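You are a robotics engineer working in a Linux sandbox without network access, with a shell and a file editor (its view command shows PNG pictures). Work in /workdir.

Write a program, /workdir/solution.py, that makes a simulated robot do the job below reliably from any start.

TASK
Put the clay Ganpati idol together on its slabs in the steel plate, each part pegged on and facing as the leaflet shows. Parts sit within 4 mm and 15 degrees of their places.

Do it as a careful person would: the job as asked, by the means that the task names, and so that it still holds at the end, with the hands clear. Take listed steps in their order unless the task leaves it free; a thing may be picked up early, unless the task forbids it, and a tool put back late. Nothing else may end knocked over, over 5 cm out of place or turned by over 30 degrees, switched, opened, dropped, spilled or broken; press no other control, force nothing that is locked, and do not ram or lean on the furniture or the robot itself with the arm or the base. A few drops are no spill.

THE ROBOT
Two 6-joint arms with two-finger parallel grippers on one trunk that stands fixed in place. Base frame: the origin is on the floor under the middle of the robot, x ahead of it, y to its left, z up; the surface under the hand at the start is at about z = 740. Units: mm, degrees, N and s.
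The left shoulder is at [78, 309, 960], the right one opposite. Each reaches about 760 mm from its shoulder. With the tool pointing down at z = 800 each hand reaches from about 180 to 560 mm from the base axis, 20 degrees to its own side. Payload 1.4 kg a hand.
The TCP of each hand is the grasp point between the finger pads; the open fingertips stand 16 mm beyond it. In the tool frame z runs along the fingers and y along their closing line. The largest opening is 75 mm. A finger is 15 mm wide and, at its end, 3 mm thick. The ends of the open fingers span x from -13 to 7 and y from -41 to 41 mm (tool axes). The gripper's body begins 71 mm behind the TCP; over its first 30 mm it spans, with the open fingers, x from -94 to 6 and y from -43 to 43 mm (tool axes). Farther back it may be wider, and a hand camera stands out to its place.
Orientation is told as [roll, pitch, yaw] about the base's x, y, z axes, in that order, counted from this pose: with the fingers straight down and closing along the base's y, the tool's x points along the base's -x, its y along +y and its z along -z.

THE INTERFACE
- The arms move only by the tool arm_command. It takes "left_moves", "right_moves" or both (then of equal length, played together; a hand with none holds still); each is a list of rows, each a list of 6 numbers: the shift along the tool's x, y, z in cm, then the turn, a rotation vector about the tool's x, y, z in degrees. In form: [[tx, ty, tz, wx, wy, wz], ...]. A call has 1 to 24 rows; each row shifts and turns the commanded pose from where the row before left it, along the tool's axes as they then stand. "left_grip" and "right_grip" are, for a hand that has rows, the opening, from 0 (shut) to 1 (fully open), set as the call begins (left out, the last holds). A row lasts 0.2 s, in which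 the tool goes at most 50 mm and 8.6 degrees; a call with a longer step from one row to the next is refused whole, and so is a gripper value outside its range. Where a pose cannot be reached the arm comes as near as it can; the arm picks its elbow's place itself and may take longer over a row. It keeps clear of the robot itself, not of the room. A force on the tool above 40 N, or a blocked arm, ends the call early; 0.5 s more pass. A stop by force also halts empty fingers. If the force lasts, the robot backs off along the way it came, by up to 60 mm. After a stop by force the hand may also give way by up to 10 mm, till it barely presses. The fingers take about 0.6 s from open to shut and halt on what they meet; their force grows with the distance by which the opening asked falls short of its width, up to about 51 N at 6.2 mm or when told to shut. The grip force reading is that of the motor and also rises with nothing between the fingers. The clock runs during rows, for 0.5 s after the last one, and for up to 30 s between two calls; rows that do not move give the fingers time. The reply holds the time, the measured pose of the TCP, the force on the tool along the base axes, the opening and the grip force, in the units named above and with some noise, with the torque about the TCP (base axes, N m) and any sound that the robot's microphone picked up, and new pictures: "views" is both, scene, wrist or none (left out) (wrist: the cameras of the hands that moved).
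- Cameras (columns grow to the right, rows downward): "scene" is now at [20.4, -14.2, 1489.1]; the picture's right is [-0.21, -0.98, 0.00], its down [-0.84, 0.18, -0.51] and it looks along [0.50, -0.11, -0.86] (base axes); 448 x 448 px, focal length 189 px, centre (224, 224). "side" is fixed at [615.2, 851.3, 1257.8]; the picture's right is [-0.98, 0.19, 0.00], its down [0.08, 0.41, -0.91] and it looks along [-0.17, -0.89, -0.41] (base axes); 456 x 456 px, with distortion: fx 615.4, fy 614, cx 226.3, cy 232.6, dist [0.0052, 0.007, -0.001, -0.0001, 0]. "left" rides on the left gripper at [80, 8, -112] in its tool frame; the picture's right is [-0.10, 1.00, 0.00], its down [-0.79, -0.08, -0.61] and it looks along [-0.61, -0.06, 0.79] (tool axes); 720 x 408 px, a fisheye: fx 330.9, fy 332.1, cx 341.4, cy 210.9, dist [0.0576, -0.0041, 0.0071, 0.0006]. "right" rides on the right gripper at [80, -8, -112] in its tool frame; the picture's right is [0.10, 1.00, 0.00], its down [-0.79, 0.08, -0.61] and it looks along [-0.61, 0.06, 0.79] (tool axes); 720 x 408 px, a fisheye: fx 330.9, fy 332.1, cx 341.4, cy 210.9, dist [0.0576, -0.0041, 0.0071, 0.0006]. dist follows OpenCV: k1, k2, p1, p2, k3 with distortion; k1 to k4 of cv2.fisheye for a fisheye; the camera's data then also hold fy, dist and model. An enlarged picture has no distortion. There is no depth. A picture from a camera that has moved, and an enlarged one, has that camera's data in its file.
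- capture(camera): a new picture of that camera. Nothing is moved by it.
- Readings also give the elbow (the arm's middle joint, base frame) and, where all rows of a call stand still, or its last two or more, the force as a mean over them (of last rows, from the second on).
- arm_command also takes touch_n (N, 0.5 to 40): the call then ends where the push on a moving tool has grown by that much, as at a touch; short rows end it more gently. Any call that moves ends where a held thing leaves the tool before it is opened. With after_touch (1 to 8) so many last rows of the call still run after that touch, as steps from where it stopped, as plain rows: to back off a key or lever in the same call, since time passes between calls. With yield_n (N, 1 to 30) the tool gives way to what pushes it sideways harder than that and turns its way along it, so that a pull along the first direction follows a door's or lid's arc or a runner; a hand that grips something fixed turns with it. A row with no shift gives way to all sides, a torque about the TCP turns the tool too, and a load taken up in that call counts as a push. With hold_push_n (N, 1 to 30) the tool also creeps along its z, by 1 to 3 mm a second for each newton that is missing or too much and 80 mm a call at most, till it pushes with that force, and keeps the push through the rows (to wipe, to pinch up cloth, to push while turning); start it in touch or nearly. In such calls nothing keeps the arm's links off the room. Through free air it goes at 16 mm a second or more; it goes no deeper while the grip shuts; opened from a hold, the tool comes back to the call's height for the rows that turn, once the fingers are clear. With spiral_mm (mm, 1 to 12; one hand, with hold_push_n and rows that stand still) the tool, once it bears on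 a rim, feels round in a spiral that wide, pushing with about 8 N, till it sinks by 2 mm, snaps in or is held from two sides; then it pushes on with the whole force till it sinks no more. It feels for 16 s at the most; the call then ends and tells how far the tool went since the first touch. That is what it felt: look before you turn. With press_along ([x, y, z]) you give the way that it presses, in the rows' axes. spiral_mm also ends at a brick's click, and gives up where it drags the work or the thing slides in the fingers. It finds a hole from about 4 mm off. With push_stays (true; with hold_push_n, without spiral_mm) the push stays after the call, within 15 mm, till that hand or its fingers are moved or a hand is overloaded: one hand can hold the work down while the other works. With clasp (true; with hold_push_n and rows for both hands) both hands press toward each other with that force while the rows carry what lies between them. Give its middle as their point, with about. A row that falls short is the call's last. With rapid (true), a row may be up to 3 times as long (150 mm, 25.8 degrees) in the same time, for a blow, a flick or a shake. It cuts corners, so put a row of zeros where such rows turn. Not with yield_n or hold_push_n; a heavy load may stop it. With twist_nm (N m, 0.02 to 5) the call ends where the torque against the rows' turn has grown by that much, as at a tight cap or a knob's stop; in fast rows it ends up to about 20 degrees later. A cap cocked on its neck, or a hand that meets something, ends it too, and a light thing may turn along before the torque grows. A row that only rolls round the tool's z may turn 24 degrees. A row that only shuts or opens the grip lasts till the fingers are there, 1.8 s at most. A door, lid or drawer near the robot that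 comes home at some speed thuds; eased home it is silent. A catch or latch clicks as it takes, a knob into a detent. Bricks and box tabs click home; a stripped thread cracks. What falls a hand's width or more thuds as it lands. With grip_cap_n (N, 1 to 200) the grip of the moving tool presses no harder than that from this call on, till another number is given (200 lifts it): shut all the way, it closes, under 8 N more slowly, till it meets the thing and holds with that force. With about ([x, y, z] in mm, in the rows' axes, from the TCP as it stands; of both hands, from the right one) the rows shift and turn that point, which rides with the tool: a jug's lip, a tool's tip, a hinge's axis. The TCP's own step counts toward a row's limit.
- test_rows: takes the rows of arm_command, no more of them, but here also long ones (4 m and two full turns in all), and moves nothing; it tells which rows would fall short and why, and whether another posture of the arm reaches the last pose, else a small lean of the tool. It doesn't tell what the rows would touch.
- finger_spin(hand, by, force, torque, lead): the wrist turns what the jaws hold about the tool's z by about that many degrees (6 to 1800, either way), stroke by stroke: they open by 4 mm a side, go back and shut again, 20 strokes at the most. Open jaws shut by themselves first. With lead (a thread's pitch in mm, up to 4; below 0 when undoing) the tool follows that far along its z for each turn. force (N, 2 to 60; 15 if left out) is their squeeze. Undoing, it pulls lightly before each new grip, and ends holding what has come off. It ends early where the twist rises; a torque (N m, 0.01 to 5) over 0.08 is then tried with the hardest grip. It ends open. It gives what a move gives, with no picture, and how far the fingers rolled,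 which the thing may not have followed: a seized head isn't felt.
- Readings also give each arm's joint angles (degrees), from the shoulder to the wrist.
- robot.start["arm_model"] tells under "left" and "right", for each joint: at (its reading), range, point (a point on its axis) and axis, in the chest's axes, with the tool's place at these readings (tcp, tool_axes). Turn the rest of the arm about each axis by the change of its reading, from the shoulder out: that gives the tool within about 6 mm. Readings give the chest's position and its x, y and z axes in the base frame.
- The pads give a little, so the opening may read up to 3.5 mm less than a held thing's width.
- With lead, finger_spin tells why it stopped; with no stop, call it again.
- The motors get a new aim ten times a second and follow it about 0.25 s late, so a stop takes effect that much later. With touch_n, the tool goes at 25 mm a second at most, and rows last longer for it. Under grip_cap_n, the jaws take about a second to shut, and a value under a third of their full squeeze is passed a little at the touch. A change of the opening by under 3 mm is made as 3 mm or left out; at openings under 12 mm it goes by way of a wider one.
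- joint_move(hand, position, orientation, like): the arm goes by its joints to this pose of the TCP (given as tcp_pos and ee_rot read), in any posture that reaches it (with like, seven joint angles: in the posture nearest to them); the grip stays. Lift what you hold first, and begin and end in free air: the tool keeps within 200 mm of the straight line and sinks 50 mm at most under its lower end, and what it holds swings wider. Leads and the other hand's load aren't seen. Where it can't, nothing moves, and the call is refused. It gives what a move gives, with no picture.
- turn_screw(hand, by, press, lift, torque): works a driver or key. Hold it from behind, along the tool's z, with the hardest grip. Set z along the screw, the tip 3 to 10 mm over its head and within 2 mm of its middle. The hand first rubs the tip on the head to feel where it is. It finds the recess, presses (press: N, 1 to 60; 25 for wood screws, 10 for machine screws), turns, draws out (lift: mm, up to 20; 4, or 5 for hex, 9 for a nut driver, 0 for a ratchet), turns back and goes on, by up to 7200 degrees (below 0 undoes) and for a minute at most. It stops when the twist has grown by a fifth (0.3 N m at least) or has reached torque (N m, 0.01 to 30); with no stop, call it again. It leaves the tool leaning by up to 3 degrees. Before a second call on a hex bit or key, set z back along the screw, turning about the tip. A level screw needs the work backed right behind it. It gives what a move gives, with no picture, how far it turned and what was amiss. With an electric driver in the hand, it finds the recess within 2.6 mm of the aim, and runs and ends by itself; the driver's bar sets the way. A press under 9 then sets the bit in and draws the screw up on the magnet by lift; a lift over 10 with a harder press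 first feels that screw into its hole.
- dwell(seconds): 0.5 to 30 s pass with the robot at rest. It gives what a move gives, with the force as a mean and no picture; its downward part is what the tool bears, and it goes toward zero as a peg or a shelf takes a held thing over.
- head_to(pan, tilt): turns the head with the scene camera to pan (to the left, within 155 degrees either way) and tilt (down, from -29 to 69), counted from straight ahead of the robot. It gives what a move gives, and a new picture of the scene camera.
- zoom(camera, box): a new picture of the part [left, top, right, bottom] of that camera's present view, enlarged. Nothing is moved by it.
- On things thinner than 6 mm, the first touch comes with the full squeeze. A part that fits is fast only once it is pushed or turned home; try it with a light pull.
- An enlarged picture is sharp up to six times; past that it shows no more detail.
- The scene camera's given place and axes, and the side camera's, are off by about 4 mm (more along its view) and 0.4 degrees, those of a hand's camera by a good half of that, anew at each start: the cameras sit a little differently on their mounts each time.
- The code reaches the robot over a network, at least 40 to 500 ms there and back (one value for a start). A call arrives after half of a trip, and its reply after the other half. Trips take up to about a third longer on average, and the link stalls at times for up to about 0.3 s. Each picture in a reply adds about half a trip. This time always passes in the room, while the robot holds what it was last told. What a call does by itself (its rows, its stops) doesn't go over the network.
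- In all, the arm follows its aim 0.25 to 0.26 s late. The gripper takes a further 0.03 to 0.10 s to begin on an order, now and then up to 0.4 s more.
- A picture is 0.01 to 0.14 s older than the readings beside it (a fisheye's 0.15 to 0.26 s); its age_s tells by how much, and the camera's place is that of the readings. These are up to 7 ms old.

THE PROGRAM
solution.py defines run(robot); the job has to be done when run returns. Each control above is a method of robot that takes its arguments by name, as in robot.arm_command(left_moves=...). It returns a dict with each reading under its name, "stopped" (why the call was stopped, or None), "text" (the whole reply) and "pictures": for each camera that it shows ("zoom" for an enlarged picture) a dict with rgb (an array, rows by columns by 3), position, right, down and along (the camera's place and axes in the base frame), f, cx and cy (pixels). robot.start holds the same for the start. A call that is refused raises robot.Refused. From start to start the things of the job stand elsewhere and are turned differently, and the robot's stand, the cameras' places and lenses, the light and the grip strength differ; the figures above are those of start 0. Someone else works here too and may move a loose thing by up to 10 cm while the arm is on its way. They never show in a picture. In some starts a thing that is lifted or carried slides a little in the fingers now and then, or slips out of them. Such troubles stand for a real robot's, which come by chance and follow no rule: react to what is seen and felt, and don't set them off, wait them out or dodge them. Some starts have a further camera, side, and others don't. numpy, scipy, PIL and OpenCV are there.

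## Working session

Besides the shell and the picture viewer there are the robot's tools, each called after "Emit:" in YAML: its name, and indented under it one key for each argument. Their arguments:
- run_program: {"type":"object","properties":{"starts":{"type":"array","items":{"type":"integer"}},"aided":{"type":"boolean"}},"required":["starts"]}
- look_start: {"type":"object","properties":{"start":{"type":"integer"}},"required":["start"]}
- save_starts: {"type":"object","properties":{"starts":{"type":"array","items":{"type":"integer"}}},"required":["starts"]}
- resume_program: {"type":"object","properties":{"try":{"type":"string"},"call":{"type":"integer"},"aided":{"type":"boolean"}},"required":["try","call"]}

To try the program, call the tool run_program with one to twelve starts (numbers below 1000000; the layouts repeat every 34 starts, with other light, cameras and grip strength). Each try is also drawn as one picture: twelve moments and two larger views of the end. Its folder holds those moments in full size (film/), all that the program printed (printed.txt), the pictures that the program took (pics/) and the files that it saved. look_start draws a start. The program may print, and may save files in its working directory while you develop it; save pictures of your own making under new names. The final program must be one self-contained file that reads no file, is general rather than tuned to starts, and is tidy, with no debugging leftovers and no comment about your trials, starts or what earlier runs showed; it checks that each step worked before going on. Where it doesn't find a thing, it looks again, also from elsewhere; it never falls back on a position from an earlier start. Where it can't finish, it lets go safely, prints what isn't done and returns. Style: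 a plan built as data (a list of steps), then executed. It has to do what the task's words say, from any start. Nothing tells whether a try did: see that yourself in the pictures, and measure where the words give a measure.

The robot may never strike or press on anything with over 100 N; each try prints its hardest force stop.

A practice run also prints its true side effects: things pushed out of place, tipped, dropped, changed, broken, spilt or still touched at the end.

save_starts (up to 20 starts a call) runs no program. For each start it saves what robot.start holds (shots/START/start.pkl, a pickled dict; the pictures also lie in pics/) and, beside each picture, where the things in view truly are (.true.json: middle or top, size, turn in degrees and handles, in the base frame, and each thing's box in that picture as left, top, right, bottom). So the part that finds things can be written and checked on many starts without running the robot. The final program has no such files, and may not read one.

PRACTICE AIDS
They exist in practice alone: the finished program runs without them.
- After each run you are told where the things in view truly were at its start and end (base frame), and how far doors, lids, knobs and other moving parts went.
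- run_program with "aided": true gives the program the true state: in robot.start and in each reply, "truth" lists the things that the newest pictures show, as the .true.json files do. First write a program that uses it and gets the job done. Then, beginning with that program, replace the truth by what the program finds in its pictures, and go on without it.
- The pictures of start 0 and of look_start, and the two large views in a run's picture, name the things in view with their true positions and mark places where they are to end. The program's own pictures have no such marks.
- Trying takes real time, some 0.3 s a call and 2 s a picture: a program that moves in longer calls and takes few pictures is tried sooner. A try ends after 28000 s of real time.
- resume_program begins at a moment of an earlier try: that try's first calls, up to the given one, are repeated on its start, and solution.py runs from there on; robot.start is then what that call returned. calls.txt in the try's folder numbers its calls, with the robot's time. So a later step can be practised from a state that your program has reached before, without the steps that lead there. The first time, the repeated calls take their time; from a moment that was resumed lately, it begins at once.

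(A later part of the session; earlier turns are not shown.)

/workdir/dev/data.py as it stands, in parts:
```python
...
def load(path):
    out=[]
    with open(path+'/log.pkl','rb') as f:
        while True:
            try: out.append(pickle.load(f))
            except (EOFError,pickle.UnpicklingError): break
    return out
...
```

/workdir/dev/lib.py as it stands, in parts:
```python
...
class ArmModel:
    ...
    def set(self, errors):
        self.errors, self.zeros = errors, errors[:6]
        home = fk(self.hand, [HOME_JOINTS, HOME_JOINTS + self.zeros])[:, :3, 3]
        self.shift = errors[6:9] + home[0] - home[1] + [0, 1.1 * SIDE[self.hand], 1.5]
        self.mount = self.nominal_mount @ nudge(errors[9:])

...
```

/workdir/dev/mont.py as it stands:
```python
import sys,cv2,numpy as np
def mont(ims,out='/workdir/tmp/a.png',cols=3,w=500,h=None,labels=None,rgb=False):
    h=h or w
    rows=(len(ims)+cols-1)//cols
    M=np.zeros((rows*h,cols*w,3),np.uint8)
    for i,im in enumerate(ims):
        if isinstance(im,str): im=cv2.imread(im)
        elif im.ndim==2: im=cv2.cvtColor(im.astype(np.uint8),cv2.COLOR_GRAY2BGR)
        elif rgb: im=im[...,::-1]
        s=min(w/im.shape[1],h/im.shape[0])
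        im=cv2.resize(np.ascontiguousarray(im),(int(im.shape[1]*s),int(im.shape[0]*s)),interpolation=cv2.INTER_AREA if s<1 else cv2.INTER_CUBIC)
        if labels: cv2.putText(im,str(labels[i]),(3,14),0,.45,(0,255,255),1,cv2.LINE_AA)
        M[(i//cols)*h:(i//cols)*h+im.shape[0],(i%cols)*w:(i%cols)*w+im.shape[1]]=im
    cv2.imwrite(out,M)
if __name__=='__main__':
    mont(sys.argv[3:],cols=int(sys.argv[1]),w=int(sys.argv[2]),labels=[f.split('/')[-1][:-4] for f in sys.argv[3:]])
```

```bash
cd /workdir && cat src/54_grasps.py src/60_arm.py
```

```text
# ======================================================================== ways to hold a part

STAND_OFF = 50.0
TO_TAKE, TO_LEAVE = 12.0, 7.0
ON_THE_PAD = np.array([[1, 0, 1], [1, 0, 7], [1, 0, 11], [1, 0, 13.5], [5, 0, 12]])
FINGER_CORNERS = np.array([[7, 2, 16, 0], [-4, 2, 16, 0], [7, 22, -55, 0], [-47, 13, -29, 0], [-90, 20, -55, 0.0]])
WRIST_CORES = np.array([[-80, 30, -74, 14], [-80, -30, -74, 14], [-8, 30, -74, 14], [-8, -30, -74, 14], [88, 0, -122, 16],
                        *WRIST_MOTORS])


@functools.cache
def pinches(kind):
    """Pairs of spots on a part's skin that flat pads can squeeze, with the line of each squeeze and its cost."""
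    solid = kind.solid
    random = np.random.default_rng(0)
    starts, normals = np.split(random.choice(np.c_[solid.points, solid.normals], 16000), 2, 1)
    lines = normals + random.normal(0, 0.1, normals.shape)
    lines[abs(lines[:, 2]) < 0.12, 2] = 0
    lines = unit(lines)
    ends = starts - 2 * lines
    for _ in range(24):
        ends += solid.distance(ends)[:, None] * lines
    across = bearing(*np.meshgrid(np.arange(0, 180, 6), np.arange(-75, 76, 15))).reshape(-1, 3)
    upper = starts[starts[:, 2] > starts[:, 2].min() + 5]
    extremes = np.array([upper[[(upper @ line).argmax(), (upper @ line).argmin()]] for line in across])
    skews = np.r_[angle(normals, lines) + angle(solid.slope(ends), -lines), 1.5 * angle(extremes[:, 0] - extremes[:, 1], across)]
    spots, lines = np.r_[np.stack([starts, ends], 1), extremes][skews < 28], np.r_[lines, across][skews < 28]
    skews = skews[skews < 28]
    middles, widths = spots.mean(1), np.einsum('ij,ij->i', spots[:, 0] - spots[:, 1], lines)
    ring = 2.2 * bearing(np.arange(0, 360, 45), 0) @ np.swapaxes(frame(lines, [1, 0.3, 0.2]), 1, 2)
    sharp = solid.distance(spots[:, :, None] + ring[:, None]).max(2)
    weight = solid.low + np.argwhere(solid.grid < 0).mean(0) * solid.step
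    lever = abs(np.einsum('ij,ij->i', kind.hole - middles, np.cross(lines, kind.way_in)))
    costs = ((skews / 12) ** 2 + (norm(np.cross(weight - middles, lines)) / (6 + solid.radius / 3)) ** 2
             + (lever / 14) ** 2 + 2 * np.minimum(sharp.max(1), 1) ** 2 + 5 * (widths < 6.5) * (kind is not EAR))
    good = (widths > 4) & (widths < 63) & (sharp.min(1) < 1)
    return spots[good], lines[good], widths[good], costs[good]


def spread_pinches(kind, up, worst):
    """The best pinch of each neighbourhood; those come first that are level as the part lies or as it will stand."""
    spots, lines, widths, costs = pinches(kind)
    turns, middles = rot(Z, np.arange(kind.alike) * 360 / kind.alike), spots.mean(1)
    ranks = np.where(costs < worst, costs + np.minimum(12 * abs(lines @ np.c_[Z, up]).min(1), 2.5), np.inf)
    while np.isfinite(ranks.min()):
        k = ranks.argmin()
        yield spots[k], lines[k], widths[k], costs[k]
        for R in turns:
            near = norm(middles - R @ middles[k]) < 2 + kind.solid.radius / (4 if abs(lines[k, 2]) > 0.8 or kind is HALO else 8)
            ranks[near & (abs(lines @ R @ lines[k]) > 0.96)] = np.inf


def grasps_of(kind, up, far):
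    """Poses of a part in the tool's axes in which the fingers can take it, with the width and the cost of each.

    up is the way up in the part's axes as it lies. For a part that lies far off, they are the ones at a long slant."""
    swing, flip = (a.ravel() for a in np.meshgrid(np.r_[-62:-39:2, 40:63:2] if far else np.arange(0, 360, 12), [0, 180]))
    in_tool = pose((rot(Z, flip) @ rot(Y, swing))[:, None], ON_THE_PAD[2:] if far else ON_THE_PAD).reshape(-1, 4, 4)
    skin, found = thinned(kind.solid.points, 2500), []
    for spots, line, width, cost in spread_pinches(kind, up, 30 if far else 10):
        if far and abs(line @ up) > 0.4:
            continue
        to_pinch = inv(pose(frame(line, -up if abs(line @ up) < 0.9 else up[[1, 2, 0]])[:, [1, 2, 0]], spots.mean(0)))
        points, (x, _, z) = apply(to_pinch, skin), apply(in_tool @ to_pinch, spots).T
        fits = ((x < 5.5) & (z < 14.5) & (z - x < 18)).all(0)
        edges = (z.max(0) / 10) ** 4 + (np.maximum(x.max(0), 0) / 4.4) ** 4
        fits &= WRIST.solid.distance(apply(in_tool, points[:150])).min(1) > 9
        points = apply(in_tool, points[abs(points[:, 1]) > width / 2 - 1][:300])
        for spare, least in ((3, 0.5), (TO_TAKE, 2.5)):
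            fits &= FINGER.solid.distance(mirror(points, Y) - Y * (width + spare) / 2).min(1, initial=9) > least
        found += [(G @ to_pinch, width, cost + edge) for G, edge in zip(in_tool[fits], edges[fits])]
    return found


def alike_poses(kind, T, most=ROUND):
    """The poses (alike, ..., 4, 4) in which a part looks as it does at T."""
    count = min(kind.alike, most)
    return np.array([T @ pose(rot(Z, 360 * k / count)) for k in range(count)])


def backed(tools, distance):
    return tools @ pose(p=-np.multiply.outer(distance, Z))


def crowding(gaps):
    """What it costs to come so near to something with the fingers."""
    return np.where(gaps > 0.3, 9 / (np.clip(gaps, 0, 8) + 1) - 1, np.inf)


class Visits:
    """What it costs an arm to take or leave a part with its tool at each pose of a table; a column's rows are choices.

    The empty hand comes or goes along its fingers, opened by spare; the loaded one by lift. Costs are first told by
    reach and posture alone; check() adds what the nearness of obstacles costs, which may be undercut by grace."""

    def __init__(self, arm, tools, widths, costs, spare, lift, obstacles, grace=0.0):
        self.arm, self.tools, self.spare, self.lift, self.obstacles = arm, tools, spare, lift, obstacles
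        self.widths, self.grace = np.broadcast_to(widths, tools.shape[:2]), grace
        self.cost, self.checked = np.full(tools.shape[:2], np.inf), np.zeros(tools.shape[:2], bool)
        near = (norm(tools[..., :3, 3] - SHOULDER[arm.hand]) < 780) & (tools[..., 2, 3] - 100 * tools[..., 2, 2] > TABLE)
        for cells in np.array_split(np.argwhere(near), 1 + near.sum() // 4000):
            T = tools[tuple(cells.T)]
            margin = arm.solve(np.array([T, shifted(T, lift), backed(T, STAND_OFF)]))[1].min(0)
            cells, T, margin = (a[margin > 2.5 - grace] for a in (cells, T, margin))
            corners = FINGER_CORNERS + np.multiply.outer(self.widths[tuple(cells.T)] + spare, [[0, 0.5, 0, 0]])
            clear = np.min([clearance(obstacles, carried(T, balls), 1)
                            for balls in (corners, corners * [1, -1, 1, 1], WRIST_CORES)], 0) > 0.9 - grace
            posture = 6 / np.maximum(margin, 1) + (angle(T[:, :3, 2], -Z) / 60) ** 2 + 3 * T[:, 2, 1] ** 2
            self.cost[tuple(cells.T)] = np.where(clear, posture, np.inf)
        self.cost += costs

    def check(self, rows, columns):
        new = ~self.checked[rows, columns] & np.isfinite(self.cost[rows, columns])
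        self.checked[rows, columns] = True
        rows, columns = rows[new], columns[new]
        for spare, back, lift in ((1, 0, 0), (0, 0, 0), (1, 18, 0), (0, 0, 0.4), (1, STAND_OFF, 0), (0, 0, 1)):
            q = self.arm.solve(shifted(backed(self.tools[rows, columns], back), lift * self.lift))[0]
            gaps = self.arm.leeway(q, self.widths[rows, columns] + spare * self.spare, self.obstacles)
            self.cost[rows, columns] += np.where(self.arm.allowed(q), crowding(gaps + self.grace) / 4, np.inf)
            clear = np.isfinite(self.cost[rows, columns])
            rows, columns = rows[clear], columns[clear]

    def best(self, column):
        return self.tools[self.cost[:, column].argmin(), column]


def cheapest(visits, count=1, costs=0.0):
    """The columns that cost least for all visits together, and their costs."""
    for _ in range(40):
        total = costs + sum(visit.cost.min(0) for visit in visits)
        order = np.argsort(total)[:np.isfinite(total).sum()]
        known = np.all([visit.checked[visit.cost[:, order].argmin(0), order] for visit in visits], 0)
        if known[:count].all():
            break
        for visit in visits:
            rows = np.argsort(visit.cost[:, order[~known][:32]], 0)[:1 + 32 // (~known).sum()]
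            visit.check(rows.ravel(), np.resize(order[~known][:32], rows.size))
    return order[known][:count], total[order[known][:count]]


def varied(visits, grasps, costs, count):
    """The cheapest of the grasps for a visit, leaving out those that are much like a cheaper one; and their costs."""
    costs, chosen, totals = costs.copy(), [], []
    places = inv(grasps)[:, :3, 3]
    while len(chosen) < count and len((batch := cheapest([visits], 30, costs))[0]):
        for k, total in zip(*batch):
            if np.isfinite(costs[k]):
                chosen, totals = chosen + [k], totals + [total]
                costs[(np.einsum('ijk,jk', grasps[:, :3, :3], grasps[k, :3, :3]) > 2.9) & (norm(places - places[k]) < 10)] = np.inf
    return np.array(chosen, int), np.array(totals)

# ======================================================================== driving one arm

STILL = [0.0] * 6
PARKED = np.array([100, -10, 105, 75, 0, 0.0])


def stations_along(poses, mm):
    """Poses, a row apart, that lead through the given ones at so many mm a row, easing in and out."""
    poses = np.array(poses)
    steps = inv(poses[:-1]) @ poses[1:]
    way = np.cumsum(np.r_[0, np.maximum(norm(steps[:, :3, 3]) / mm, norm(rotvec(steps[:, :3, :3])) / min(7.8, mm / 4))])
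    for count in itertools.count(1):
        speeds = np.minimum(0.4 * np.minimum(np.arange(count) + 1, count - np.arange(count)), 1)
        if speeds.sum() >= way[-1]:
            places = np.interp(np.cumsum(speeds[:-1]) / speeds.sum() * way[-1], way, np.arange(len(poses)))
            return [*(between(poses[int(at)], poses[int(at) + 1], at % 1) for at in places), poses[-1]]


def rows_to(aim, stations):
    """The rows that lead from an aim through stations, rounded as the robot takes them, and the aim they end at."""
    rows = []
    for station in stations:
        step = inv(aim) @ station
        rows.append(np.round(np.r_[step[:3, 3] / 10, rotvec(step[:3, :3])], 2))
        aim = aim @ pose(turn(rows[-1][3:]), 10 * rows[-1][:3])
    return [row.tolist() for row in rows], aim


class OutOfReach(Trouble):
    """The robot can't follow a way that was planned for it."""


class Arm:
    """One arm, moved in true joint angles and true poses.

    aim is the pose that its motors were last told, load the piece that it holds, told in the tool's axes."""

    def __init__(self, robot, hand):
        self.robot, self.hand = robot, hand
        self.lens = View.of(robot.start['pictures'][hand])
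        self.aim, self.aim_known = read_pose(robot.start, hand), False
        self.model = ArmModel(hand, inv(self.aim) @ self.lens.T)
        self.other, self.load, self.barred = None, None, np.zeros((0, 6))
        self.note(robot.start)

    def note(self, reply):
        self.reply, self.motors = reply, ik(self.hand, read_pose(reply, self.hand))[0]
        self.gap = reply[self.hand + '_finger_gap']
        self.force = np.array(reply.get(self.hand + '_mean force', reply[self.hand + '_ft_force']))
        return reply

    @property
    def lag(self):
        return ik(self.hand, self.aim)[0] - self.motors

    @property
    def posture(self):
        return self.motors + sag(self.hand, self.motors) + backlash(self.lag)

    @property
    def q(self):
        return self.posture + self.model.zeros

    @property
    def tool(self):
        return self.model.tool(self.q)

    @property
    def held(self):
        return Piece(self.load.kind, self.tool @ self.load.T)

    def solve(self, T):
        """True joint angles for tool poses, and their margin from the limits and from postures that were refused."""
        q, margin = self.model.solve(T)
        return q, np.minimum(margin, norm(q[..., None, :] - self.barred).min(-1, initial=100) - 8)

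    def leeway(self, q, gap, obstacles, fine=True, load=None):
        """How far the fingers and a load keep from obstacles; gaps count the less the farther up the arm they lie."""
        links, fingers = self.model.links(q), finger_balls(gap, fine)
        if load:
            fingers = np.r_[fingers, carried(load.T, balls_round(load.solid, load.radius / 40 if fine else 6))]
        return np.min([clearance(obstacles, carried(links[6], fingers), ROOMY),
                       clearance(obstacles, carried(links[6], wrist_balls(fine)), 2 * ROOMY + 5) / 2 - 2.2,
                       clearance(obstacles, link_balls(links), 3 * ROOMY + 6) / 3 - 2], 0)

    def allowed(self, q):
        """Whether the hand keeps off the robot's body and its own upper arm."""
        links = self.model.links(q)
        hand = carried(links[6], np.r_[finger_balls(60, False), wrist_balls(False)])
        upper_arm = limb(apply(inv(links[1]), hand[..., :3]), (0, 0, 0, 38), (0, 0, 264, 38))
        return (np.minimum(robot_body(hand[..., :3]), upper_arm) > hand[..., 3]).all(-1)

    def obstacles(self, T=None):
        """What the other arm has to keep clear of, as this one stands or with its tool at T; the load comes last."""
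        links = self.model.links(self.q if T is None else self.model.solve(T)[0])
        return [Balls(np.r_[link_balls(links), carried(links[6], WRIST_MOTORS)]), *hand_bodies(links[6], self.gap),
                *([Piece(self.load.kind, links[6] @ self.load.T)] if self.load else [])]

    def call(self, rows, grip=None, **options):
        if grip is not None:
            options[self.hand + '_grip'] = float(np.clip(grip / 75, 0, 1))
        return self.note(self.robot.arm_command(**{self.hand + '_moves': rows}, **options))

    def wait(self, rows=3, **options):
        return self.call([STILL] * rows, **options)

    def recover_aim(self):
        """After a stop the robot keeps an aim of its own; telling it the pose that it has makes the aim known."""
        if not self.aim_known:
            reply = self.wait(1)
            try:
                self.note(self.robot.joint_move(hand=self.hand, position=reply[self.hand + '_tcp_pos'],
                                                orientation=reply[self.hand + '_ee_rot']))
            except self.robot.Refused:
                return
            self.aim, self.aim_known = read_pose(reply, self.hand), True

    def send(self, aims, still=0, mm=40, test=False, **options):
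        """Leads the motors' aim through the poses. Gives why the arm was stopped, if it was."""
        stations = stations_along([self.aim, *aims], mm)
        for first in range(0, len(stations), 21):
            rows, aim = rows_to(self.aim, stations[first:first + 21])
            if test:
                self.test(rows, stations[first:first + 21])
            reply = self.call(rows + [STILL] * still * (first + 21 >= len(stations)), **options)
            if reply['stopped'] or 'out of reach' in reply['text']:
                self.aim, self.aim_known = fk(self.hand, self.motors), False
                return reply['stopped'] or 'out of reach'
            self.aim = aim
        return None

    def test(self, rows, stations):
        """Raises OutOfReach, and bars that posture from now on, if one of the rows would fall short."""
        text = self.robot.test_rows(**{self.hand + '_moves': rows})['text']
        if 'every row is in reach' not in text:
            number = re.search(r'row (\d+)', text)
            motors = ik(self.hand, stations[min(int(number[1]), len(rows)) - 1 if number else -1])[0]
            self.barred = np.r_[self.barred, [motors + sag(self.hand, motors) + self.model.zeros]]
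            raise OutOfReach(f'the {self.hand} arm cannot go that way')

    def follow(self, path, **options):
        """Goes through true joint angles (n, 6); a stop on the way is a trouble."""
        stopped = self.send(fk(self.hand, self.model.motors(np.asarray(path))), test=True, **options)
        if stopped:
            raise Trouble(f'the {self.hand} arm was stopped on its way: {stopped}')

    def steer(self, T, **options):
        """A step to a true pose that goes on from where the joints have come to rest."""
        miss = self.model.solve(T)[0] - self.q
        stopped = self.send([fk(self.hand, self.motors + self.lag + miss)], **{'mm': 14} | options)
        if stopped:
            raise Trouble(f'the {self.hand} arm was stopped: {stopped}')

    def creep(self, goal, way, step, guided=0.0, within=np.inf):
        """Goes along a line to a goal in short steps and gives how far short of it the tool was held up.

        It is steered onto the line, to within so many mm, but not over the last stretch, where something guides it."""
        push, least, waits = 0.0, np.inf, 0
        for _ in range(50):
            tool = self.tool
            left = (goal - tool)[:3, 3] @ way
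            aside = (goal - tool)[:3, 3] - left * way
            log('creep', left, aside, push, self.force)  # dev
            waits += left < 0.6
            if waits > 3 or left < 0.6 and norm(aside) < within:
                break
            if push - least > 4.5:
                self.steer(shifted(tool, (least - push + 1) * way))
                break
            ahead, share = np.clip(left, 0, step), 0.75 * (left > guided or not guided)
            self.steer(pose(between(tool, goal, share)[:3, :3], tool[:3, 3] + ahead * way + share * aside))
            push += ahead - (self.tool - tool)[:3, 3] @ way
            least = min(least, push)
        return left

    def look(self, centre, radius, scale=None):
        """An enlarged picture of a ball round a point, at so many pixels a mm if that is given."""
        view = enlarge(self.robot, self.hand, self.lens.at(self.tool @ self.model.mount), centre, radius)
        self.motors = ik(self.hand, view.T @ inv(self.model.nominal_mount))[0]
        view = view.at(self.tool @ self.model.mount)
        view.hand = self.hand
        view.hidden_by = hand_bodies(self.tool, self.gap)[1:] + hand_bodies(self.other.tool, self.other.gap)
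        return view.facing(centre, radius, scale) if scale else view


def enlarge(robot, camera, lens, centre, radius):
    height, width = lens.rgb.shape[:2]
    uv = lens.project(centre)
    half = int(np.clip(radius * lens.scale(centre), width / 12, height / 2))
    left, top = (int(np.clip(middle - half, 0, size - 2 * half)) for middle, size in zip(uv, (width, height)))
    return View.of(robot.zoom(camera=camera, box=[left, top, left + 2 * half, top + 2 * half])['pictures']['zoom'])
```

```bash
cd /workdir && cat src/62_routes.py dev/rec.py dev/lab2.py tmp/sv2.py tmp/rt.py tmp/rt2.py dev/data.py
```

```text
# ======================================================================== how a part gets to its place

LIFT = 45 * Z
EASY = 7.0


@dataclass
class Route:
    """What to do with a part held in one of some grasps: 'seat' it, 'rest' it or 'pass' it on, with the tool at a pose.

    To pass it, the other hand takes it in the grasp given by onward, at a width."""
    cost: float
    grasp: int
    action: str
    tool: np.ndarray
    onward: np.ndarray = None
    width: float = 0.0


class Planner:
    """Weighs the ways to bring a piece to the seat of a step: at once, by way of the table, or from hand to hand.

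    With keep_off, the piece is only to be put aside, clear of those bodies."""

    def __init__(self, arms, room, step, piece, keep_off=None):
        self.arms, self.room, self.piece, self.kind, self.keep_off = arms, room, piece, step.kind, keep_off
        self.lying, self.obstacles, self.detour, self.finals = piece.T, room.obstacles(piece), 2.0, {}
        grasps = grasps_of(step.kind, piece.T[2, :3], False)
        if min(norm((piece.centre - shoulder)[:2]) for shoulder in SHOULDER.values()) > 570:
            grasps += grasps_of(step.kind, piece.T[2, :3], True)
        self.grasps, self.widths, self.costs = map(np.array, zip(*grasps))
        self.seats = alike_poses(step.kind, room.seat(step))[:, None]
        self.way_out = -(step.length + 25) * room.seat(step)[:3, :3] @ step.kind.way_in
        self.placings = {arm: self.visits(arm, self.seats, TO_LEAVE, self.way_out, self.obstacles) for arm in arms}

    def visits(self, arm, poses, spare, lift, obstacles):
        return Visits(arm, poses @ inv(self.grasps), self.widths, 0, spare, lift, obstacles)

    def picks(self, arm, obstacles):
        return self.visits(arm, alike_poses(self.kind, self.piece.T)[:, None], TO_TAKE, LIFT, obstacles)

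    def final_grasps(self, arm):
        if arm not in self.finals:
            self.finals[arm] = varied(self.placings[arm], self.grasps, self.costs, 70)
        return self.finals[arm]

    def first_grasp(self):
        """The arm that is to take the piece where it lies, the piece's pose in its tool and the width there, or None."""
        picks = {arm: self.picks(arm, self.obstacles) for arm in self.arms}
        options = [(cost, arm, grasp) for arm in self.arms if self.keep_off is None
                   for grasp, cost in zip(*cheapest([picks[arm], self.placings[arm]], 1, self.costs))]
        log('direct', [(round(cost, 1), arm.hand) for cost, arm, _ in options])  # dev
        if min((cost for cost, _, _ in options), default=np.inf) > EASY + self.detour:
            for arm in self.arms:
                chosen, costs = varied(picks[arm], self.grasps, self.costs, 70)
                routes = self.detours(arm, self.grasps[chosen], self.widths[chosen], costs) if len(chosen) else []
                options += [(route.cost, arm, chosen[route.grasp]) for route in routes]
                log('detours', arm.hand, len(chosen), [(round(route.cost, 1), route.action) for route in routes])  # dev
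        if options:
            _, arm, grasp = min(options, key=lambda option: option[0])
            return arm, inv(picks[arm].best(grasp)) @ self.piece.T, self.widths[grasp]
        return None

    def hindrance(self):
        """The loose part that keeps the hands from this piece, and the bodies of the arm that would take it; or None."""
        near = [other for other in self.room.loose if 0 < norm(other.centre - self.piece.centre) < 280]
        for arm in self.arms:
            picks = self.picks(arm, self.room.obstacles(self.piece, *near))
            options = []
            for grasp, cost in zip(*cheapest([picks], 20, self.costs)):
                q = arm.solve(backed(picks.best(grasp), np.array([0, 18, STAND_OFF])))[0]
                blocking = [other for other in near if arm.leeway(q, self.widths[grasp] + TO_TAKE, [other]).min() < 1]
                if blocking:
                    options.append((cost + 10 * len(blocking), blocking[0], arm.obstacles(picks.best(grasp))))
            if options:
                return min(options, key=lambda option: option[0])[1:]
        return None

    def onward(self, arm):
        """The best route for the piece as the arm holds it."""
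        G, width = arm.load.T[None], np.array([arm.gap + 1.5])
        placing = Visits(arm, self.seats @ inv(G), width, 0, TO_LEAVE, self.way_out, self.obstacles, 1.5)
        routes = [Route(cost, 0, 'seat', placing.best(0)) for cost in cheapest([placing])[1] if self.keep_off is None]
        if not routes or routes[0].cost > EASY + self.detour:
            routes += self.detours(arm, G, width, np.zeros(1), 1.5)
        log('onward', [(round(route.cost, 1), route.action) for route in routes])  # dev
        return min(routes, key=lambda route: route.cost, default=None)

    def detours(self, arm, grasps, widths, costs, grace=0.0):
        routes = list(self.by_table(arm, grasps, widths, costs, grace))
        return routes + list(self.by_hand(arm, grasps, widths, costs, grace) if self.keep_off is None else [])

    def rests(self):
        """Poses in which the piece can be left at the free spots: upright, or as it lay."""
        solid, boards, yaws = self.kind.solid, self.room.boards, rot(Z, np.arange(0, 360, 30))
        axes = [] if self.kind is TRUNK else list(yaws[:max(12 // self.kind.alike, 1)])
        if self.lying[2, 2] < 0.75 or self.kind is TRUNK:
            axes += list(yaws @ self.lying[:3, :3])
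        rests = np.reshape([set_down(self.kind, pose(R, spot - R @ solid.centre), boards)
                            for spot in self.room.free_spots(self.piece, self.keep_off or []) for R in axes], (-1, 4, 4))
        balls = carried(rests, balls_round(solid, 6))
        standing = [*self.room.furniture, self.room.rim, *self.room.pieces(self.piece), *(self.keep_off or [])]
        return rests[(clearance(standing, balls) > 8) & (np.ptp(level_at(boards, balls[..., :3]), axis=1) == 0)]

    def by_table(self, arm, grasps, widths, costs, grace):
        """Routes to a rest from which an arm can seat the piece, and at a high cost one to any rest."""
        def visits(arm, grasps, widths, costs, turns):
            tools = turns[:, None] @ inv(grasps)[:, None]
            return Visits(arm, tools.reshape(-1, len(rests), 4, 4), np.tile(widths, len(turns))[:, None],
                          np.tile(costs, len(turns))[:, None], TO_TAKE, LIFT, self.obstacles, grace)

        rests = self.rests()
        if len(rests):
            upright, turns = rests[:, 2, 2] > 0.99, alike_poses(self.kind, rests, 12)
            leave = visits(arm, grasps, widths, costs, np.where(upright[:, None, None], turns, rests))
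            base = self.detour + 6.0 * (upright & (self.kind in (EAR, HALO)))
            options = [cheapest([leave], 1, base + 30 + abs(rests[:, 1, 3]) / 50)]
            for taker in self.arms:
                chosen, onward = (a[:240 // (2 + len(turns))] for a in self.final_grasps(taker))
                if len(chosen):
                    options.append(cheapest([leave, visits(taker, self.grasps[chosen], self.widths[chosen], onward, turns)],
                                            1, base))
            for columns, totals in options:
                for k, cost in zip(columns, totals):
                    yield Route(cost, leave.cost[:, k].argmin() % len(grasps), 'rest', leave.best(k))

    def by_hand(self, giver, grasps, widths, costs, grace):
        chosen, onward = self.final_grasps(giver.other)
        others, other_widths = self.grasps[chosen], self.widths[chosen]
        total = self.detour + 2 + costs[:, None] + onward
        total[angle(grasps[:, None, 2, :3], others[:, 2, :3]) < 70] = np.inf
        taker = np.concatenate([carried(inv(others), balls) for balls in
                                (finger_balls(other_widths), finger_balls(other_widths + TO_TAKE), wrist_balls(False))], 1)
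        for row, G, width in zip(total, grasps, widths):
            apart = np.flatnonzero(np.isfinite(row))
            gaps = clearance(hand_bodies(inv(G), width) + hand_bodies(inv(G), width + TO_TAKE)[1:], taker[apart], 10)
            row[apart] += crowding(gaps - 2 + grace)
        for _ in range(12):
            if not np.isfinite(total).any():
                break
            i, j = np.unravel_index(total.argmin(), total.shape)
            for cost, tool in self.meetings(giver, grasps[i], others[j]):
                yield Route(total[i, j] + cost, i, 'pass', tool, others[j], other_widths[j])
                return
            total[np.outer(angle(grasps[:, 2, :3], grasps[i, 2, :3]) < 20, angle(others[:, 2, :3], others[j, 2, :3]) < 20)] = np.inf

    def meetings(self, giver, grasp, other):
        """Poses of the giver's tool at which the other hand can take the piece, with their costs; the best first."""
        places = RANDOM.uniform((self.room.base[0, 3] - 140, -200, 850), (520, 220, 960), (5000, 3))
        poses = pose(Rotation.random(len(places), RANDOM).as_matrix(), places)
        tools = {giver: poses @ inv(grasp), giver.other: poses @ inv(other)}
        margin = np.min([arm.solve(backed(T, back))[1] for arm, T in tools.items() for back in (0, STAND_OFF)], 0)
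        costs = 12 / np.maximum(margin, 1) + (norm((places - self.room.base[:3, 3])[:, :2]) < 170) + (places[:, 2] - 850) / 200
        for k in np.argsort(costs + 100 * (margin < 6))[:min((margin >= 6).sum(), 25)]:
            postures = {arm: arm.solve(backed(T[k], np.array([0, STAND_OFF])))[0] for arm, T in tools.items()}
            if all(arm.allowed(q).all() and arm.leeway(q, 50, self.obstacles + arm.other.obstacles(tools[arm.other][k])[:1],
                                                       False).min() > 8 for arm, q in postures.items()):
                yield costs[k], tools[giver][k]
import pickle,cv2,numpy as np
class Rec:
    """Wraps the robot and logs every call."""
    def __init__(s,robot):
        s.r=robot; s.start=robot.start; s.Refused=robot.Refused; s.n=0; s.tag=None; s.last=robot.start; s.keep('start',{},robot.start)
    def keep(s,name,args,r):
        e={k:v for k,v in r.items() if k!='pictures'}
        e['pictures']={k:{**p,'rgb':cv2.imencode('.png',p['rgb'])[1]} for k,p in r.get('pictures',{}).items()}
        e.update(_name=name,_args=args,_tag=s.tag,_n=s.n); s.put(e)
    def put(s,e):
        with open('log.pkl','ab') as f: pickle.dump(e,f)
    def mark(s,**k): s.put(dict(_name='mark',_tag=s.tag,_n=s.n,pictures={},**k))
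    def say(s,*a):
        with open('say.txt','a') as f: print(s.n,'t%.0f'%s.last.get('t',0),*a,file=f)
    def __getattr__(s,name):
        def f(**a):
            r=getattr(s.r,name)(**a); s.n+=1
            if 't' in r and 'left_tcp_pos' in r: s.last=r
            s.keep(name,a,r); return r
        return f
"""Labels from pictures with roughly known bodies, using the fit of the program (net + plain gradients)."""
import sys,os; sys.path.insert(0,'/workdir/dev')
from data import *
import shapefit as SF, lib
import hashlib
def solids():
    key='/workdir/tmp/sol_%s.pkl'%hashlib.md5((open(SF.SRC).read()+open('/workdir/src/40_solids.py').read()).encode()).hexdigest()[:8]
    if os.path.exists(key): return pickle.load(open(key,'rb'))
    S={k:Solid(getattr(lib,SF.NAME[k]),*SF.box(k),step=1. if k=='halo' else .7,margin=4) for k in SF.NAME}
    S['slabs']=Solid(slabs,(-102,-92,0),(102,84,40),1.,4); S['finger']=Solid(finger,(-95,0,-63),(8,23,17),1.); S['wrist']=Solid(wrist,(-96,-45,-190),(106,45,-60),2.)
    S['palm']=Solid(palm_,(-96,-45,-90),(8,45,-60),1.); os.system('rm -f /workdir/tmp/sol_*.pkl'); pickle.dump(S,open(key,'wb')); return S
def palm_(p): return block(p,(-44,0,-74),(50,44,12),2)
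import lab2 as _self; palm_=_self.palm_ if __name__=='__main__' else palm_
SOL=solids()
def grippers(G,eye):
    out=[]
    for T,gap in G:
        out+=[Body(SOL['finger'],T@pose(np.diag([1,sg,1]),(0,sg*gap/2,0))) for sg in(1,-1)]; w=Body(SOL['wrist'],T); out.append(Body(SOL['palm'],T) if w.distance(eye[None])[0]<5 else w)
    return out
def scaled(v,k):
    if k>=1: return View(v.rgb,v.T,v.f,v.c)
    n=int(round(v.rgb.shape[0]*k)); k=n/v.rgb.shape[0]; return View(cv2.resize(v.rgb,None,fx=k,fy=k,interpolation=cv2.INTER_AREA),v.T,v.f*k,v.c*k)
def boost(v,gain=.45):
    F=SF.feat(v); gx=cv2.Sobel(F,cv2.CV_32F,1,0)/8; gy=cv2.Sobel(F,cv2.CV_32F,0,1)/8; a,b=(gx*gx).sum(2),(gy*gy).sum(2); m=np.sqrt(a+b)+1e-6
    s=gain*m*m/(m*m+.025**2+cv2.dilate(m,np.ones((7,7)))**2*.7)*1.7; e=np.dstack([np.sqrt(a)/m*s,np.sqrt(b)/m*s]*2)
    v.__dict__['maps']=(v.maps[0],np.float32(v.maps[1]+e*(1-v.maps[1])*.8)); return v
def depth(b,v):
    h,w=v.rgb.shape[:2]; P=apply(b.T,b.solid.points); z=(P-v.eye)@v.T[:3,2]; P,z=P[z>10],z[z>10]; uv=v.project(P)+40; k=(uv>=0).all(1)&(uv[:,0]<w+80)&(uv[:,1]<h+80)
    if not k.any(): return None
    uv,z=uv[k].astype(int),z[k]; D=np.full((h+80,w+80),1e4,np.float32); np.minimum.at(D,(uv[:,1],uv[:,0]),z); n=min(int(v.f[0]/np.percentile(z,3)*b.solid.step*1.6)+2,41)|1; K=np.ones((n,n),np.uint8)
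    return cv2.dilate(cv2.erode(D,K),K)[40:-40,40:-40]
def disc(r): r=max(int(r+.5),1); return cv2.getStructuringElement(cv2.MORPH_ELLIPSE,(2*r+1,)*2)
def label(v,bodies,grips,good=.6,gain=.45,snap=(.7,.6),trust=()):
    """bodies: {name:(kind,T,sure)}"""
    rgb=v.rgb; boost(v,gain); block_=grippers(grips,v.eye); th={}
    for n,(k,T,sure) in bodies.items():
        c=apply(T,SOL[k].centre); far=v.scale(c)<.9; th[n]=(SOL[k],loosely(T,c,*((0,0) if far or not sure else (.15,.6) if k=='slabs' else snap if sure==2 else (.7,1.5))))
    sh=Shot(v,(v.T,Play(.05,.4)),th,block_); fit([sh],(2.5,1.6,1.1,.9)); v=sh.view; sh.trace(.4); mask=np.zeros(rgb.shape[:2],np.uint8); Zb=np.full(mask.shape,1e4,np.float32); who=mask.copy(); unk=mask.copy(); pts=[np.zeros((0,5))]; Q={}
    for n,(k,T,sure) in bodies.items():
        b=Body(SOL[k],end_of(th[n][1]))
        if (b.centre-v.eye)@v.T[:3,2]<0: continue
        D=depth(b,v)
        if D is None: continue
        q,ln=agreement([sh],n); sc=v.scale(b.centre); ok=sure and sc>.9 and (q>(good if k!='slabs' else good-.1) or (n in trust and q>good-.25) or (sure==2 and ln<25)); Q[n]=round(q,2)
        if ok:
            who[D<Zb]=1; Zb=np.minimum(Zb,D)
            if n in sh.rims: _,_,uv,d=sh.traced(n); pts.append(np.c_[uv,unit(d),np.full(len(uv),.3 if k=='slabs' else 3 if n in trust else 1)])
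        else: unk|=cv2.dilate(np.uint8(D<np.minimum(Zb+30,9e3)),disc((4 if sure else 12)*sc))
    for b in block_:
        D=depth(b,v)
        if D is not None: who[D<Zb]=2; Zb=np.minimum(Zb,D)
    cl=np.uint8(who==1); mask[cv2.dilate(cl,disc(1))>0]=2; mask[cv2.erode(cl,disc(1))>0]=1; g=np.uint8(who==2)
    mask[(cv2.dilate(g,disc(6))>0)&(cv2.dilate(cl,disc(6))>0)]=2; mask[(unk>0)&(cv2.erode(g,disc(12))==0)]=6
    pts=np.concatenate(pts).astype(np.float32)
    return dict(jpg=cv2.imencode('.jpg',rgb,[cv2.IMWRITE_JPEG_QUALITY,95,cv2.IMWRITE_JPEG_SAMPLING_FACTOR,cv2.IMWRITE_JPEG_SAMPLING_FACTOR_444])[1],mask=cv2.imencode('.png',mask)[1],pts=pts[:,:4].copy(),w=pts[:,4].copy(),q=Q,h='hand')
def draw(sh,names=None,size=None):
    im=sh.picture.rgb.copy(); k=(size or im.shape[1])/im.shape[1]; im=cv2.resize(im,None,fx=k,fy=k,interpolation=cv2.INTER_AREA if k<1 else cv2.INTER_LINEAR)
    for n in sh.rims:
        if names is None or n in names:
            _,_,uv,d=sh.traced(n); m,s=nearest_edges(sh.picture,uv,d,.9)
            for p,a in zip(uv,(s>.2)&(abs(m)<.8)): cv2.circle(im,tuple((p*k*16-8).astype(int)),11,(0,255,0) if a else (255,0,0),-1,cv2.LINE_AA,4)
    return im
from sv import *
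import json,os
def plan14(s):
    if not os.path.exists(f'runs/014_start{s}'): return plan_of(s)[1]
    L=load(f'runs/014_start{s}'); w=[vw(e,'scene') for e in L if e['_tag']=='whole'][0]; T=[vw(e) for e in L if e['_tag']=='tile' and e['pictures']]
    return mosaic(T,w,(150,-800),(930,620))
def truth(s):
    t=json.load(open(f'shots/{s}/pics/000_scene.true.json')); return t if isinstance(t,list) else t['things']
if __name__=='__main__':
  ims=[]
  for s in map(int,sys.argv[1:]):
    t0=time.process_time(); p=plan14(s); B=find_base(p); up=(B[:3,3]-p.eye)*(TABLE-B[2,3])/(B[2,3]-p.eye[2]); p.T=shifted(p.T,up); B=shifted(B,up); t2=time.process_time(); boards,others=find_furniture(p,B); t3=time.process_time(); t=truth(s); off=B[:3,3]-t[0]['centre']; off[2]=0
    F=recognise(p,[K[k] for k in KIND.values()],[Body(SLABS.solid,B)],boards,lambda c:norm((c-B[:3,3])[:2])>150 and B[0,3]-240<c[0]<B[0,3]+330 and others[-1].distance(c)>-10); out=[]
    pickle.dump((B,boards,others,[([k for k in K if K[k] is g.kind][0],g.T,g.share) for g in F]),open(f'tmp/room_{s}.pkl','wb'))
    for i,k in KIND.items():
        g=min([g for g in F if g.kind is K[k]],key=lambda g:norm(g.T[:3,3]-t[min(i,15)]['centre']),default=None)
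        if g is None: out.append(k+' MISSING'); continue
        if i==16: out+=['halo q%.2f'%g.share]*int(g.share<.7); continue
        d=norm(g.T[:3,3]-t[i]['centre']-off); a=angle(g.T[:3,2],Z)-t[i]['tilt']; n=360/g.kind.alike; y=(np.degrees(np.arctan2(g.T[1,0],g.T[0,0]))-t[i]['yaw']+n/2)%n-n/2
        if d>18+24*(k=='trunk') or abs(a)>12 or abs(y)>15 and t[i]['tilt']<40 or g.share<.6: out.append('%s d%.0f t%.0f y%.0f q%.2f'%(k,d,a,y,g.share))
    print(s,'%.1f %.1f %.1f'%(t2-t0,t3-t2,time.process_time()-t3),off[:2],len(boards),len(others),out,flush=True)
    im=p.rgb.copy(); boxes(im,p,boards,(0,255,255)); boxes(im,p,others[:-1],(255,0,255)); cv2.polylines(im,[p.project(apply(others[-1].T,[[-228,-100,0],[-228,-100,-130],[228,-100,-130],[228,-100,0]])).astype(np.int32)],False,(255,0,255),2)
    for g in F:
        for q in p.project(Body(g.kind.solid,g.T).rim(p.eye)[0]).astype(int): cv2.circle(im,q,1,(0,255,0) if g.share>.7 else (255,0,0),-1)
    ims.append(cv2.resize(im[60:860,200:],None,fx=.5,fy=.5,interpolation=cv2.INTER_AREA)[:,:700])
  ims=(ims+[ims[0]*0])[:6]; cv2.imwrite('tmp/a.png',np.concatenate([np.concatenate(ims[i:i+2],1) for i in range(0,len(ims)-1,2)])[...,::-1])
from sv2 import *
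class Fake:
    def __init__(s): s.start=pickle.load(open('shots/0/start.pkl','rb'))
def world(s):
    B,boards,others=pickle.load(open(f'tmp/room_{s}.pkl','rb'))[:3]; P=pickle.load(open(f'tmp/poses_{s}.pkl','rb')); B=B.copy(); B[2,3]=TABLE
    room=Room(B,boards,others); r=Fake(); A=[Arm(r,h) for h in HANDS]; A[0].other,A[1].other=A[1],A[0]
    for i,k in KIND.items(): p=Piece(K[k],set_down(K[k],P[i],boards)); p.sure=True; room.loose.append(p)
    return room,A
if __name__=='__main__':
  for s in map(int,sys.argv[1:]):
    room,A=world(s); print('start',s,room.base[:2,3])
    for st in PLAN:
        L=[]; DEV.say=lambda *a:L.append(' '.join(map(str,a)).replace('np.float64','').replace("'",'').replace('(','').replace(')',''))
        c=[p for p in room.loose if p.kind is st.kind]; p=min(c,key=lambda p:norm(p.centre-room.seat(st)[:3,3])); t=time.process_time()
        try:
            arm,G,w=Planner(A,room,st,p).first_grasp(p.T); o='%s w%.0f tilt%.0f/%.0f'%(arm.hand,w,angle((p.T@inv(G))[:3,2],-Z),angle(G[2,:3],-Z))
        except Trouble as e: o='FAIL'
        print(' %-8s %.0fs'%(st.name[:8],time.process_time()-t),o,'; '.join(L),flush=True)
        room.loose.remove(p); p.T=room.seat(st); room.seated[st.name]=p
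from rt import *
import resource
def do(A,room,st,p,keep=None,depth=0):
    L=[]; DEV.say=lambda *a:L.append(a); P=Planner(A,room,st,p,keep); f=P.first_grasp(); o=''
    if f is None:
        h=P.hindrance()
        if h is None or depth>1: return 'FAIL'
        o='[%s:%s]'%(h[0].kind.shape.__name__[:5],do(A,room,[s for s in PLAN if s.kind is h[0].kind][0],h[0],h[1],depth+1))
        return o if 'FAIL' in o else o+do(A,room,st,p,keep,depth+1)
    arm,G,w=f; b=min([(c,'' if a[0]=='direct' else x[0]) for a in L for c,x in a[-1]]); o='%s%.0f%s'%(arm.hand[0].upper(),*b)
    if b[0]>30 or keep is not None:
        arm.load=Piece(p.kind,G); arm.gap=w-1.5; r=P.onward(arm); arm.load=None; arm.gap=75
        if r.action=='rest':
            p.T=r.tool@G
            if keep is None: o+='>'+(do(A,room,st,p,None,depth+1) if depth<2 else 'FAIL')
    return o
for s in map(int,sys.argv[1:]):
    room,A=world(s); out=[]; t=time.process_time()
    for st in PLAN:
        c=[p for p in room.loose if p.kind is st.kind]; p=min(c,key=lambda p:norm(p.centre-room.seat(st)[:3,3]))
        out.append(st.kind.shape.__name__[:4]+':'+do(A,room,st,p))
        room.loose.remove(p); p.T=room.seat(st); room.seated[st.name]=p
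    print(s,'%.0fs %dMB'%(time.process_time()-t,resource.getrusage(0).ru_maxrss/1024),*out,flush=True)
import sys,pickle,time; sys.path.insert(0,'/workdir/dev')
from lib import *
from mont import mont
np.set_printoptions(precision=1,suppress=True,linewidth=200)
STARTS=[0,1,3,4,5,6,7,10,14,15,17,19]
KIND={1:'belly',2:'chest',3:'rleg',4:'bless',5:'bolster',6:'ear',7:'lleg',8:'open',9:'bolster',10:'ear',11:'head',12:'trunk',13:'crown',14:'modak',15:'mouse',16:'halo'}
def mkview(d,img=True): return View(cv2.imdecode(d['png'],1) if img else None,d['T'],d['f'],d['c'])
def start_data(s):
    D=pickle.load(open(f'/workdir/tmp/views_{s}.pkl','rb')); t=D['truth']; o=t[8]
    c=np.array(o['centre'])+rot(Z,o['yaw']+90)@[236,-13,0]
    D['truth']=t+[dict(name='halo',centre=[c[0],c[1],831],yaw=o['yaw'],tilt=0)]
    return D
def upright(v,c,half,size=300,up=Z):
    c=np.asarray(c,float); z=unit(c-v.eye); R=frame(z,np.cross(z,up))
    f=size/2/half*norm(c-v.eye); K=np.array([[f,0,size/2-.5],[0,f,size/2-.5],[0,0,1]]); K0=np.array([[v.f[0],0,v.c[0]-.5],[0,v.f[1],v.c[1]-.5],[0,0,1]])
    im=cv2.warpPerspective(cv2.GaussianBlur(v.rgb,(0,0),max(.3,v.f[0]/f*.4)),K@R.T@v.T[:3,:3]@np.linalg.inv(K0),(size,size))
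    return View(im,pose(R,v.eye),f,(size/2,size/2))
def load(path):
    out=[]
    with open(path+'/log.pkl','rb') as f:
        while True:
            try: out.append(pickle.load(f))
            except (EOFError,pickle.UnpicklingError): break
    return out
def vw(e,k=None):
    p=e['pictures'][k or next(iter(e['pictures']))]; return View.of({**p,'rgb':cv2.imdecode(p['rgb'],1)})
```

```bash
cd /workdir && ls runs/012_start*/ | head -30; ls runs | tr '\n' ' '; python - <<'E'
import sys; sys.path.insert(0,'dev')
from data import *
import glob
L=load(glob.glob('runs/012_start*')[0])
for e in L:
    if e['_name']=='arm_command' and len(e['_args'].get('right_moves',[]))>=3 and not any(any(r) for r in e['_args']['right_moves']):
        print(list(e.keys())); print(e['text'][:1500]); break
seen=set()
for e in L:
    if e.get('stopped') and e['stopped'][:20] not in seen: seen.add(e['stopped'][:20]); print(e['stopped'])
E
cat dev/xp.py | head -80
```

```text
runs/012_start13/:
calls.txt
film
film.png
log.pkl
pics
printed.txt
say.txt
solution.py

runs/012_start5/:
calls.txt
film
film.png
log.pkl
pics
printed.txt
say.txt
solution.py

runs/012_start9/:
calls.txt
film
film.png
log.pkl
pics
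printed.txt
say.txt
solution.py
002_start1 003_start1 004_start1 005_start0 005_start12 005_start2 005_start3 006_start13 006_start2 006_start9 007_start0 007_start1 007_start10 007_start14 007_start15 007_start17 007_start19 007_start3 007_start4 007_start5 007_start6 007_start7 008_start13 009_start13 009_start5 009_start9 010_start13 010_start5 010_start9 011_start13 011_start2 011_start5 011_start9 012_start13 012_start5 012_start9 013_start5 013_start9 014_start11 014_start12 014_start16 014_start2 014_start8 014_start9 ['stopped', 'text', 't', 'left_tcp_pos', 'left_ee_rot', 'left_ft_force', 'left_mean force', 'left_torque', 'left_finger_gap', 'left_finger_force', 'left_joint angles', 'left_elbow', 'right_tcp_pos', 'right_ee_rot', 'right_ft_force', 'right_mean force', 'right_torque', 'right_finger_gap', 'right_finger_force', 'right_joint angles', 'right_elbow', "right joints allow a turn about the tool's z of", 'chest position', 'chest axes', 'head pan, tilt', 'truth', 'pictures', '_name', '_args', '_tag', '_n']
t: 116.7
left_tcp_pos: [22.5, 522.6, 1013.8]
left_ee_rot: [-0.2, -10.3, 99.9]
left_ft_force: [-0.4, 0.2, 0.5]
left_mean force: [0.0, 0.09, 0.0]
left_torque: [0.01, -0.01, -0.01]
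left_finger_gap: 75.0
left_finger_force: 0.1
left_joint angles: [-99.7, -9.5, 0.0, 104.6, 74.5, 89.9, 0.2]
left_elbow: [64.1, 277.1, 1220.0]
right_tcp_pos: [393.1, -494.5, 770.8]
right_ee_rot: [2.2, 0.7, -116.6]
right_ft_force: [-0.8, -0.6, 0.6]
right_mean force: [0.03, -0.11, 0.29]
right_torque: [0.02, -0.02, 0.04]
right_finger_gap: 22.5
right_finger_force: 15.6
right_joint angles: [-37.2, 38.5, 0.0, 103.6, 35.9, 88.9, 79.5]
right_elbow: [207.1, -411.0, 1166.9]
right joints allow a turn about the tool's z of: [30.0, -210.0]
chest position: [0.1, 0.1, 960.1]
chest axes: [[1.0, 0.0, 0.0], [0.0, 1.0, 0.0], [0.0, 0.0, 1.0]]
head pan, tilt: [-7.5, 62.9]
stopped in row 9 (right hand): the force on the tool changed by as much as was asked; the commanded pose now lies on the row's line, as far along as the tool got
stopped in row 8 (right hand): the force on the tool changed by as much as was asked; the commanded pose now lies on the row's line, as far along as the tool got
stopped in row 10 (right hand): the force on the tool changed by as much as was asked; the commanded pose now lies on the row's line, as far along as the tool got
stopped in row 4 (right hand): it sank and bears again, or is held from two sides; the commanded pose is now the measured one
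stopped in row 7 (right hand): the force on the tool changed by as much as was asked; the commanded pose now lies on the row's line, as far along as the tool got
import sys; sys.path.insert(0,'/workdir/dev')
from lib import *
from rec import Rec
np.set_printoptions(precision=1,suppress=True,linewidth=200)
HAND=np.array([[0,y,z,14] for y in(-42,42) for z in(2,-22)]+[[x,y,-55,28] for x in(-15,-60) for y in(-45,45)]+[[x,y,-88,24] for x in(-15,-75) for y in(-35,35)]+[[-44,0,-120,36],[-44,0,-165,38],[-95,0,-195,45],[-44,0,-215,42],[80,0,-112,26],[30,0,-118,16]],float)
def balls(a,q):
    F=a.model.links(q); P=[apply(F[-1],HAND[:,:3]),apply(F[2],np.linspace([20,0,50],[245,0,60],5)),apply(F[1],np.linspace([0,0,0],[0,0,264],4))]
    return np.concatenate(P,-2),np.r_[HAND[:,3],[45]*5,[50]*4]
class X_:
    def __init__(s,robot,seed=0):
        s.r=Rec(robot); s.arm={h:Arm(s.r,h) for h in HANDS}; s.truth=robot.start['truth']; b=s.truth[0]; s.base=pose(rot(Z,b['yaw']),[*b['centre'][:2],740]); s.rng=np.random.default_rng(seed)
        s.halo=np.array(s.truth[8]['centre'])+[236,-13,0]; s.post=np.array(s.truth[1]['centre'])+[110,140,0]; s.floor=815; s.tall=[]
    def ok(s,h,q,low=None):
        P,r=balls(s.arm[h],q); o=s.arm[OTHER[h]]; Q,rr=balls(o,o.q); n=len(HAND)+5
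        good=(norm(P[...,:,None,:]-Q)-r[:,None]-rr).min((-1,-2))>18
        P=P[...,:n,:]; r=r[:n]; need=np.full(P.shape[:-1],float(low or s.floor))
        if not low:
            need[norm(P[...,:2]-s.halo[:2])<45+r]=915; need[norm(P[...,:2]-s.post[:2])<80+r]=850
        for c,rad,z in s.tall: need=np.where(norm(P[...,:2]-c[:2])<rad+r,np.maximum(need,z),need)
        rel=P-s.base[:3,3]
        good&=~((rel[...,0]+r>140+0.4*np.clip(rel[...,2]-20,0,300))&(abs(rel[...,1])<260+r)&(rel[...,2]<330+r)).any(-1)
        good&=(P[...,2]-r>need).all(-1)&(P[...,1]-r>-730).all(-1)&((P[...,0]-r>110)|(abs(P[...,1])-r>380))[...,:len(HAND)].all(-1)
        return good
    def route(s,h,q,tries=300):
        q0=s.arm[h].q
        def line(a,b): return np.linspace(a,b,int(abs(a-b).max()/3)+2)[1:]
        if s.ok(h,line(q0,q)).all(): return line(q0,q)
        for k in range(tries):
            m=np.clip((q0+q)/2+s.rng.normal(0,10+k/6,6),LIMITS[:,0]+8,LIMITS[:,1]-8); p=np.r_[line(q0,m),line(m,q)]
            if m[2]>35 and s.ok(h,p).all(): return p
    def go(s,h,T,tries=300,**k):
        q,m=s.arm[h].model.solve(T); p=s.route(h,q,tries) if m>2 else None
        if p is None: return False
        st=s.arm[h].follow(p,**k)
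        if st: s.r.say('STOP',st)
        return True
    def line(s,h,T,**k):
        a=s.arm[h]; return a.follow(a.model.solve(between(a.tool,T,np.linspace(0,1,8)[1:]))[0],**k)
    def park(s,h):
        a=s.arm[h]; q=np.array([SIDE[h]*100,-10,105,75,0,0.]); p=s.route(h,q)
        a.follow(p if p is not None else np.linspace(a.q,q,30))
    def cams(s,h,target,n,dist,el,axis=None,cone=90):
        a=s.arm[h]; r=s.rng; d=bearing(r.uniform(0,360,n),r.uniform(*el,n))
        if axis is not None: d=d[angle(d,axis)<cone]; n=len(d)
        R=frame(-d,r.normal(size=(n,3)))@rot(X,-r.uniform(12,20,n)); T=pose(R,target+d*r.uniform(*dist,n)[:,None])@inv(a.model.mount)
        q,m=a.model.solve(T); k=m>5; T=T[k]; q=q[k]; return T[s.ok(h,q)] if len(T) else T
    def calibrate(s,n=9):
        S=[]; s.r.tag='cal'
        for h in HANDS: s.park(h)
        for h in HANDS:
            a=s.arm[h]; k=0
            for T in s.cams(h,s.base[:3,3]+[0,0,25],4000,(190,400 if h=='left' else 320),(22,88)):
                if not s.go(h,T,tries=20,still=3): continue
                v=a.look(s.base[:3,3]+[0,0,25],125); m=match_base_pegs(v,s.base,50)
                if m: S.append(Sighting(h,v,a.posture,*m)); k+=1
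                if k>=n: break
            s.park(h)
        M={h:s.arm[h].model for h in HANDS}; B,_,miss=calibrate(S,M,s.base,np.eye(4)); s.W=B@inv(s.base); s.base=B
        s.r.say('cal',miss); s.r.mark(errors={h:M[h].errors for h in HANDS},W=s.W,base=B)
    def part(s,i):
        t=s.truth[i]; return s.W@pose(rot(Z,t['yaw']),t['centre'])
    def settle(s,h,T,n=4,tol=.5,gain=.85):
        a=s.arm[h]; out=[]
        for _ in range(n):
            e=a.tool[:3,3]-T[:3,3]; out.append(e)
            if norm(e)<tol: break
            a.steer(T,gain=gain,still=2)
        else: out.append(a.tool[:3,3]-T[:3,3])
        s.r.say('settle',*out)
    def grasps(s,h,P,point,close,width,tilts=(0,15,25,35)):
        a=s.arm[h]; out=[]
        for t in tilts:
          for sg in(1,-1):
            for tt in {t,-t}:
              y=P[:3,:3]@unit(close)*sg; z=rot(y,tt)@-Z; T=pose(np.stack([np.cross(y,z),y,z],1),apply(P,point)); 
              low=apply(T,[[7,0,16],[-8,0,16]])[:,2].min(); floor=P[2,3]-s.height/2
              T=shifted(T,-z*max(0,floor+3.5-low)/-z[2]); m=min(a.model.solve(T)[1],a.model.solve(shifted(T,(0,0,75)))[1])
              if m>4: out.append((t-m/10,T))
        return [T for _,T in sorted(out,key=lambda o:o[0])]
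    def pick(s,h,i,cap=20):
```

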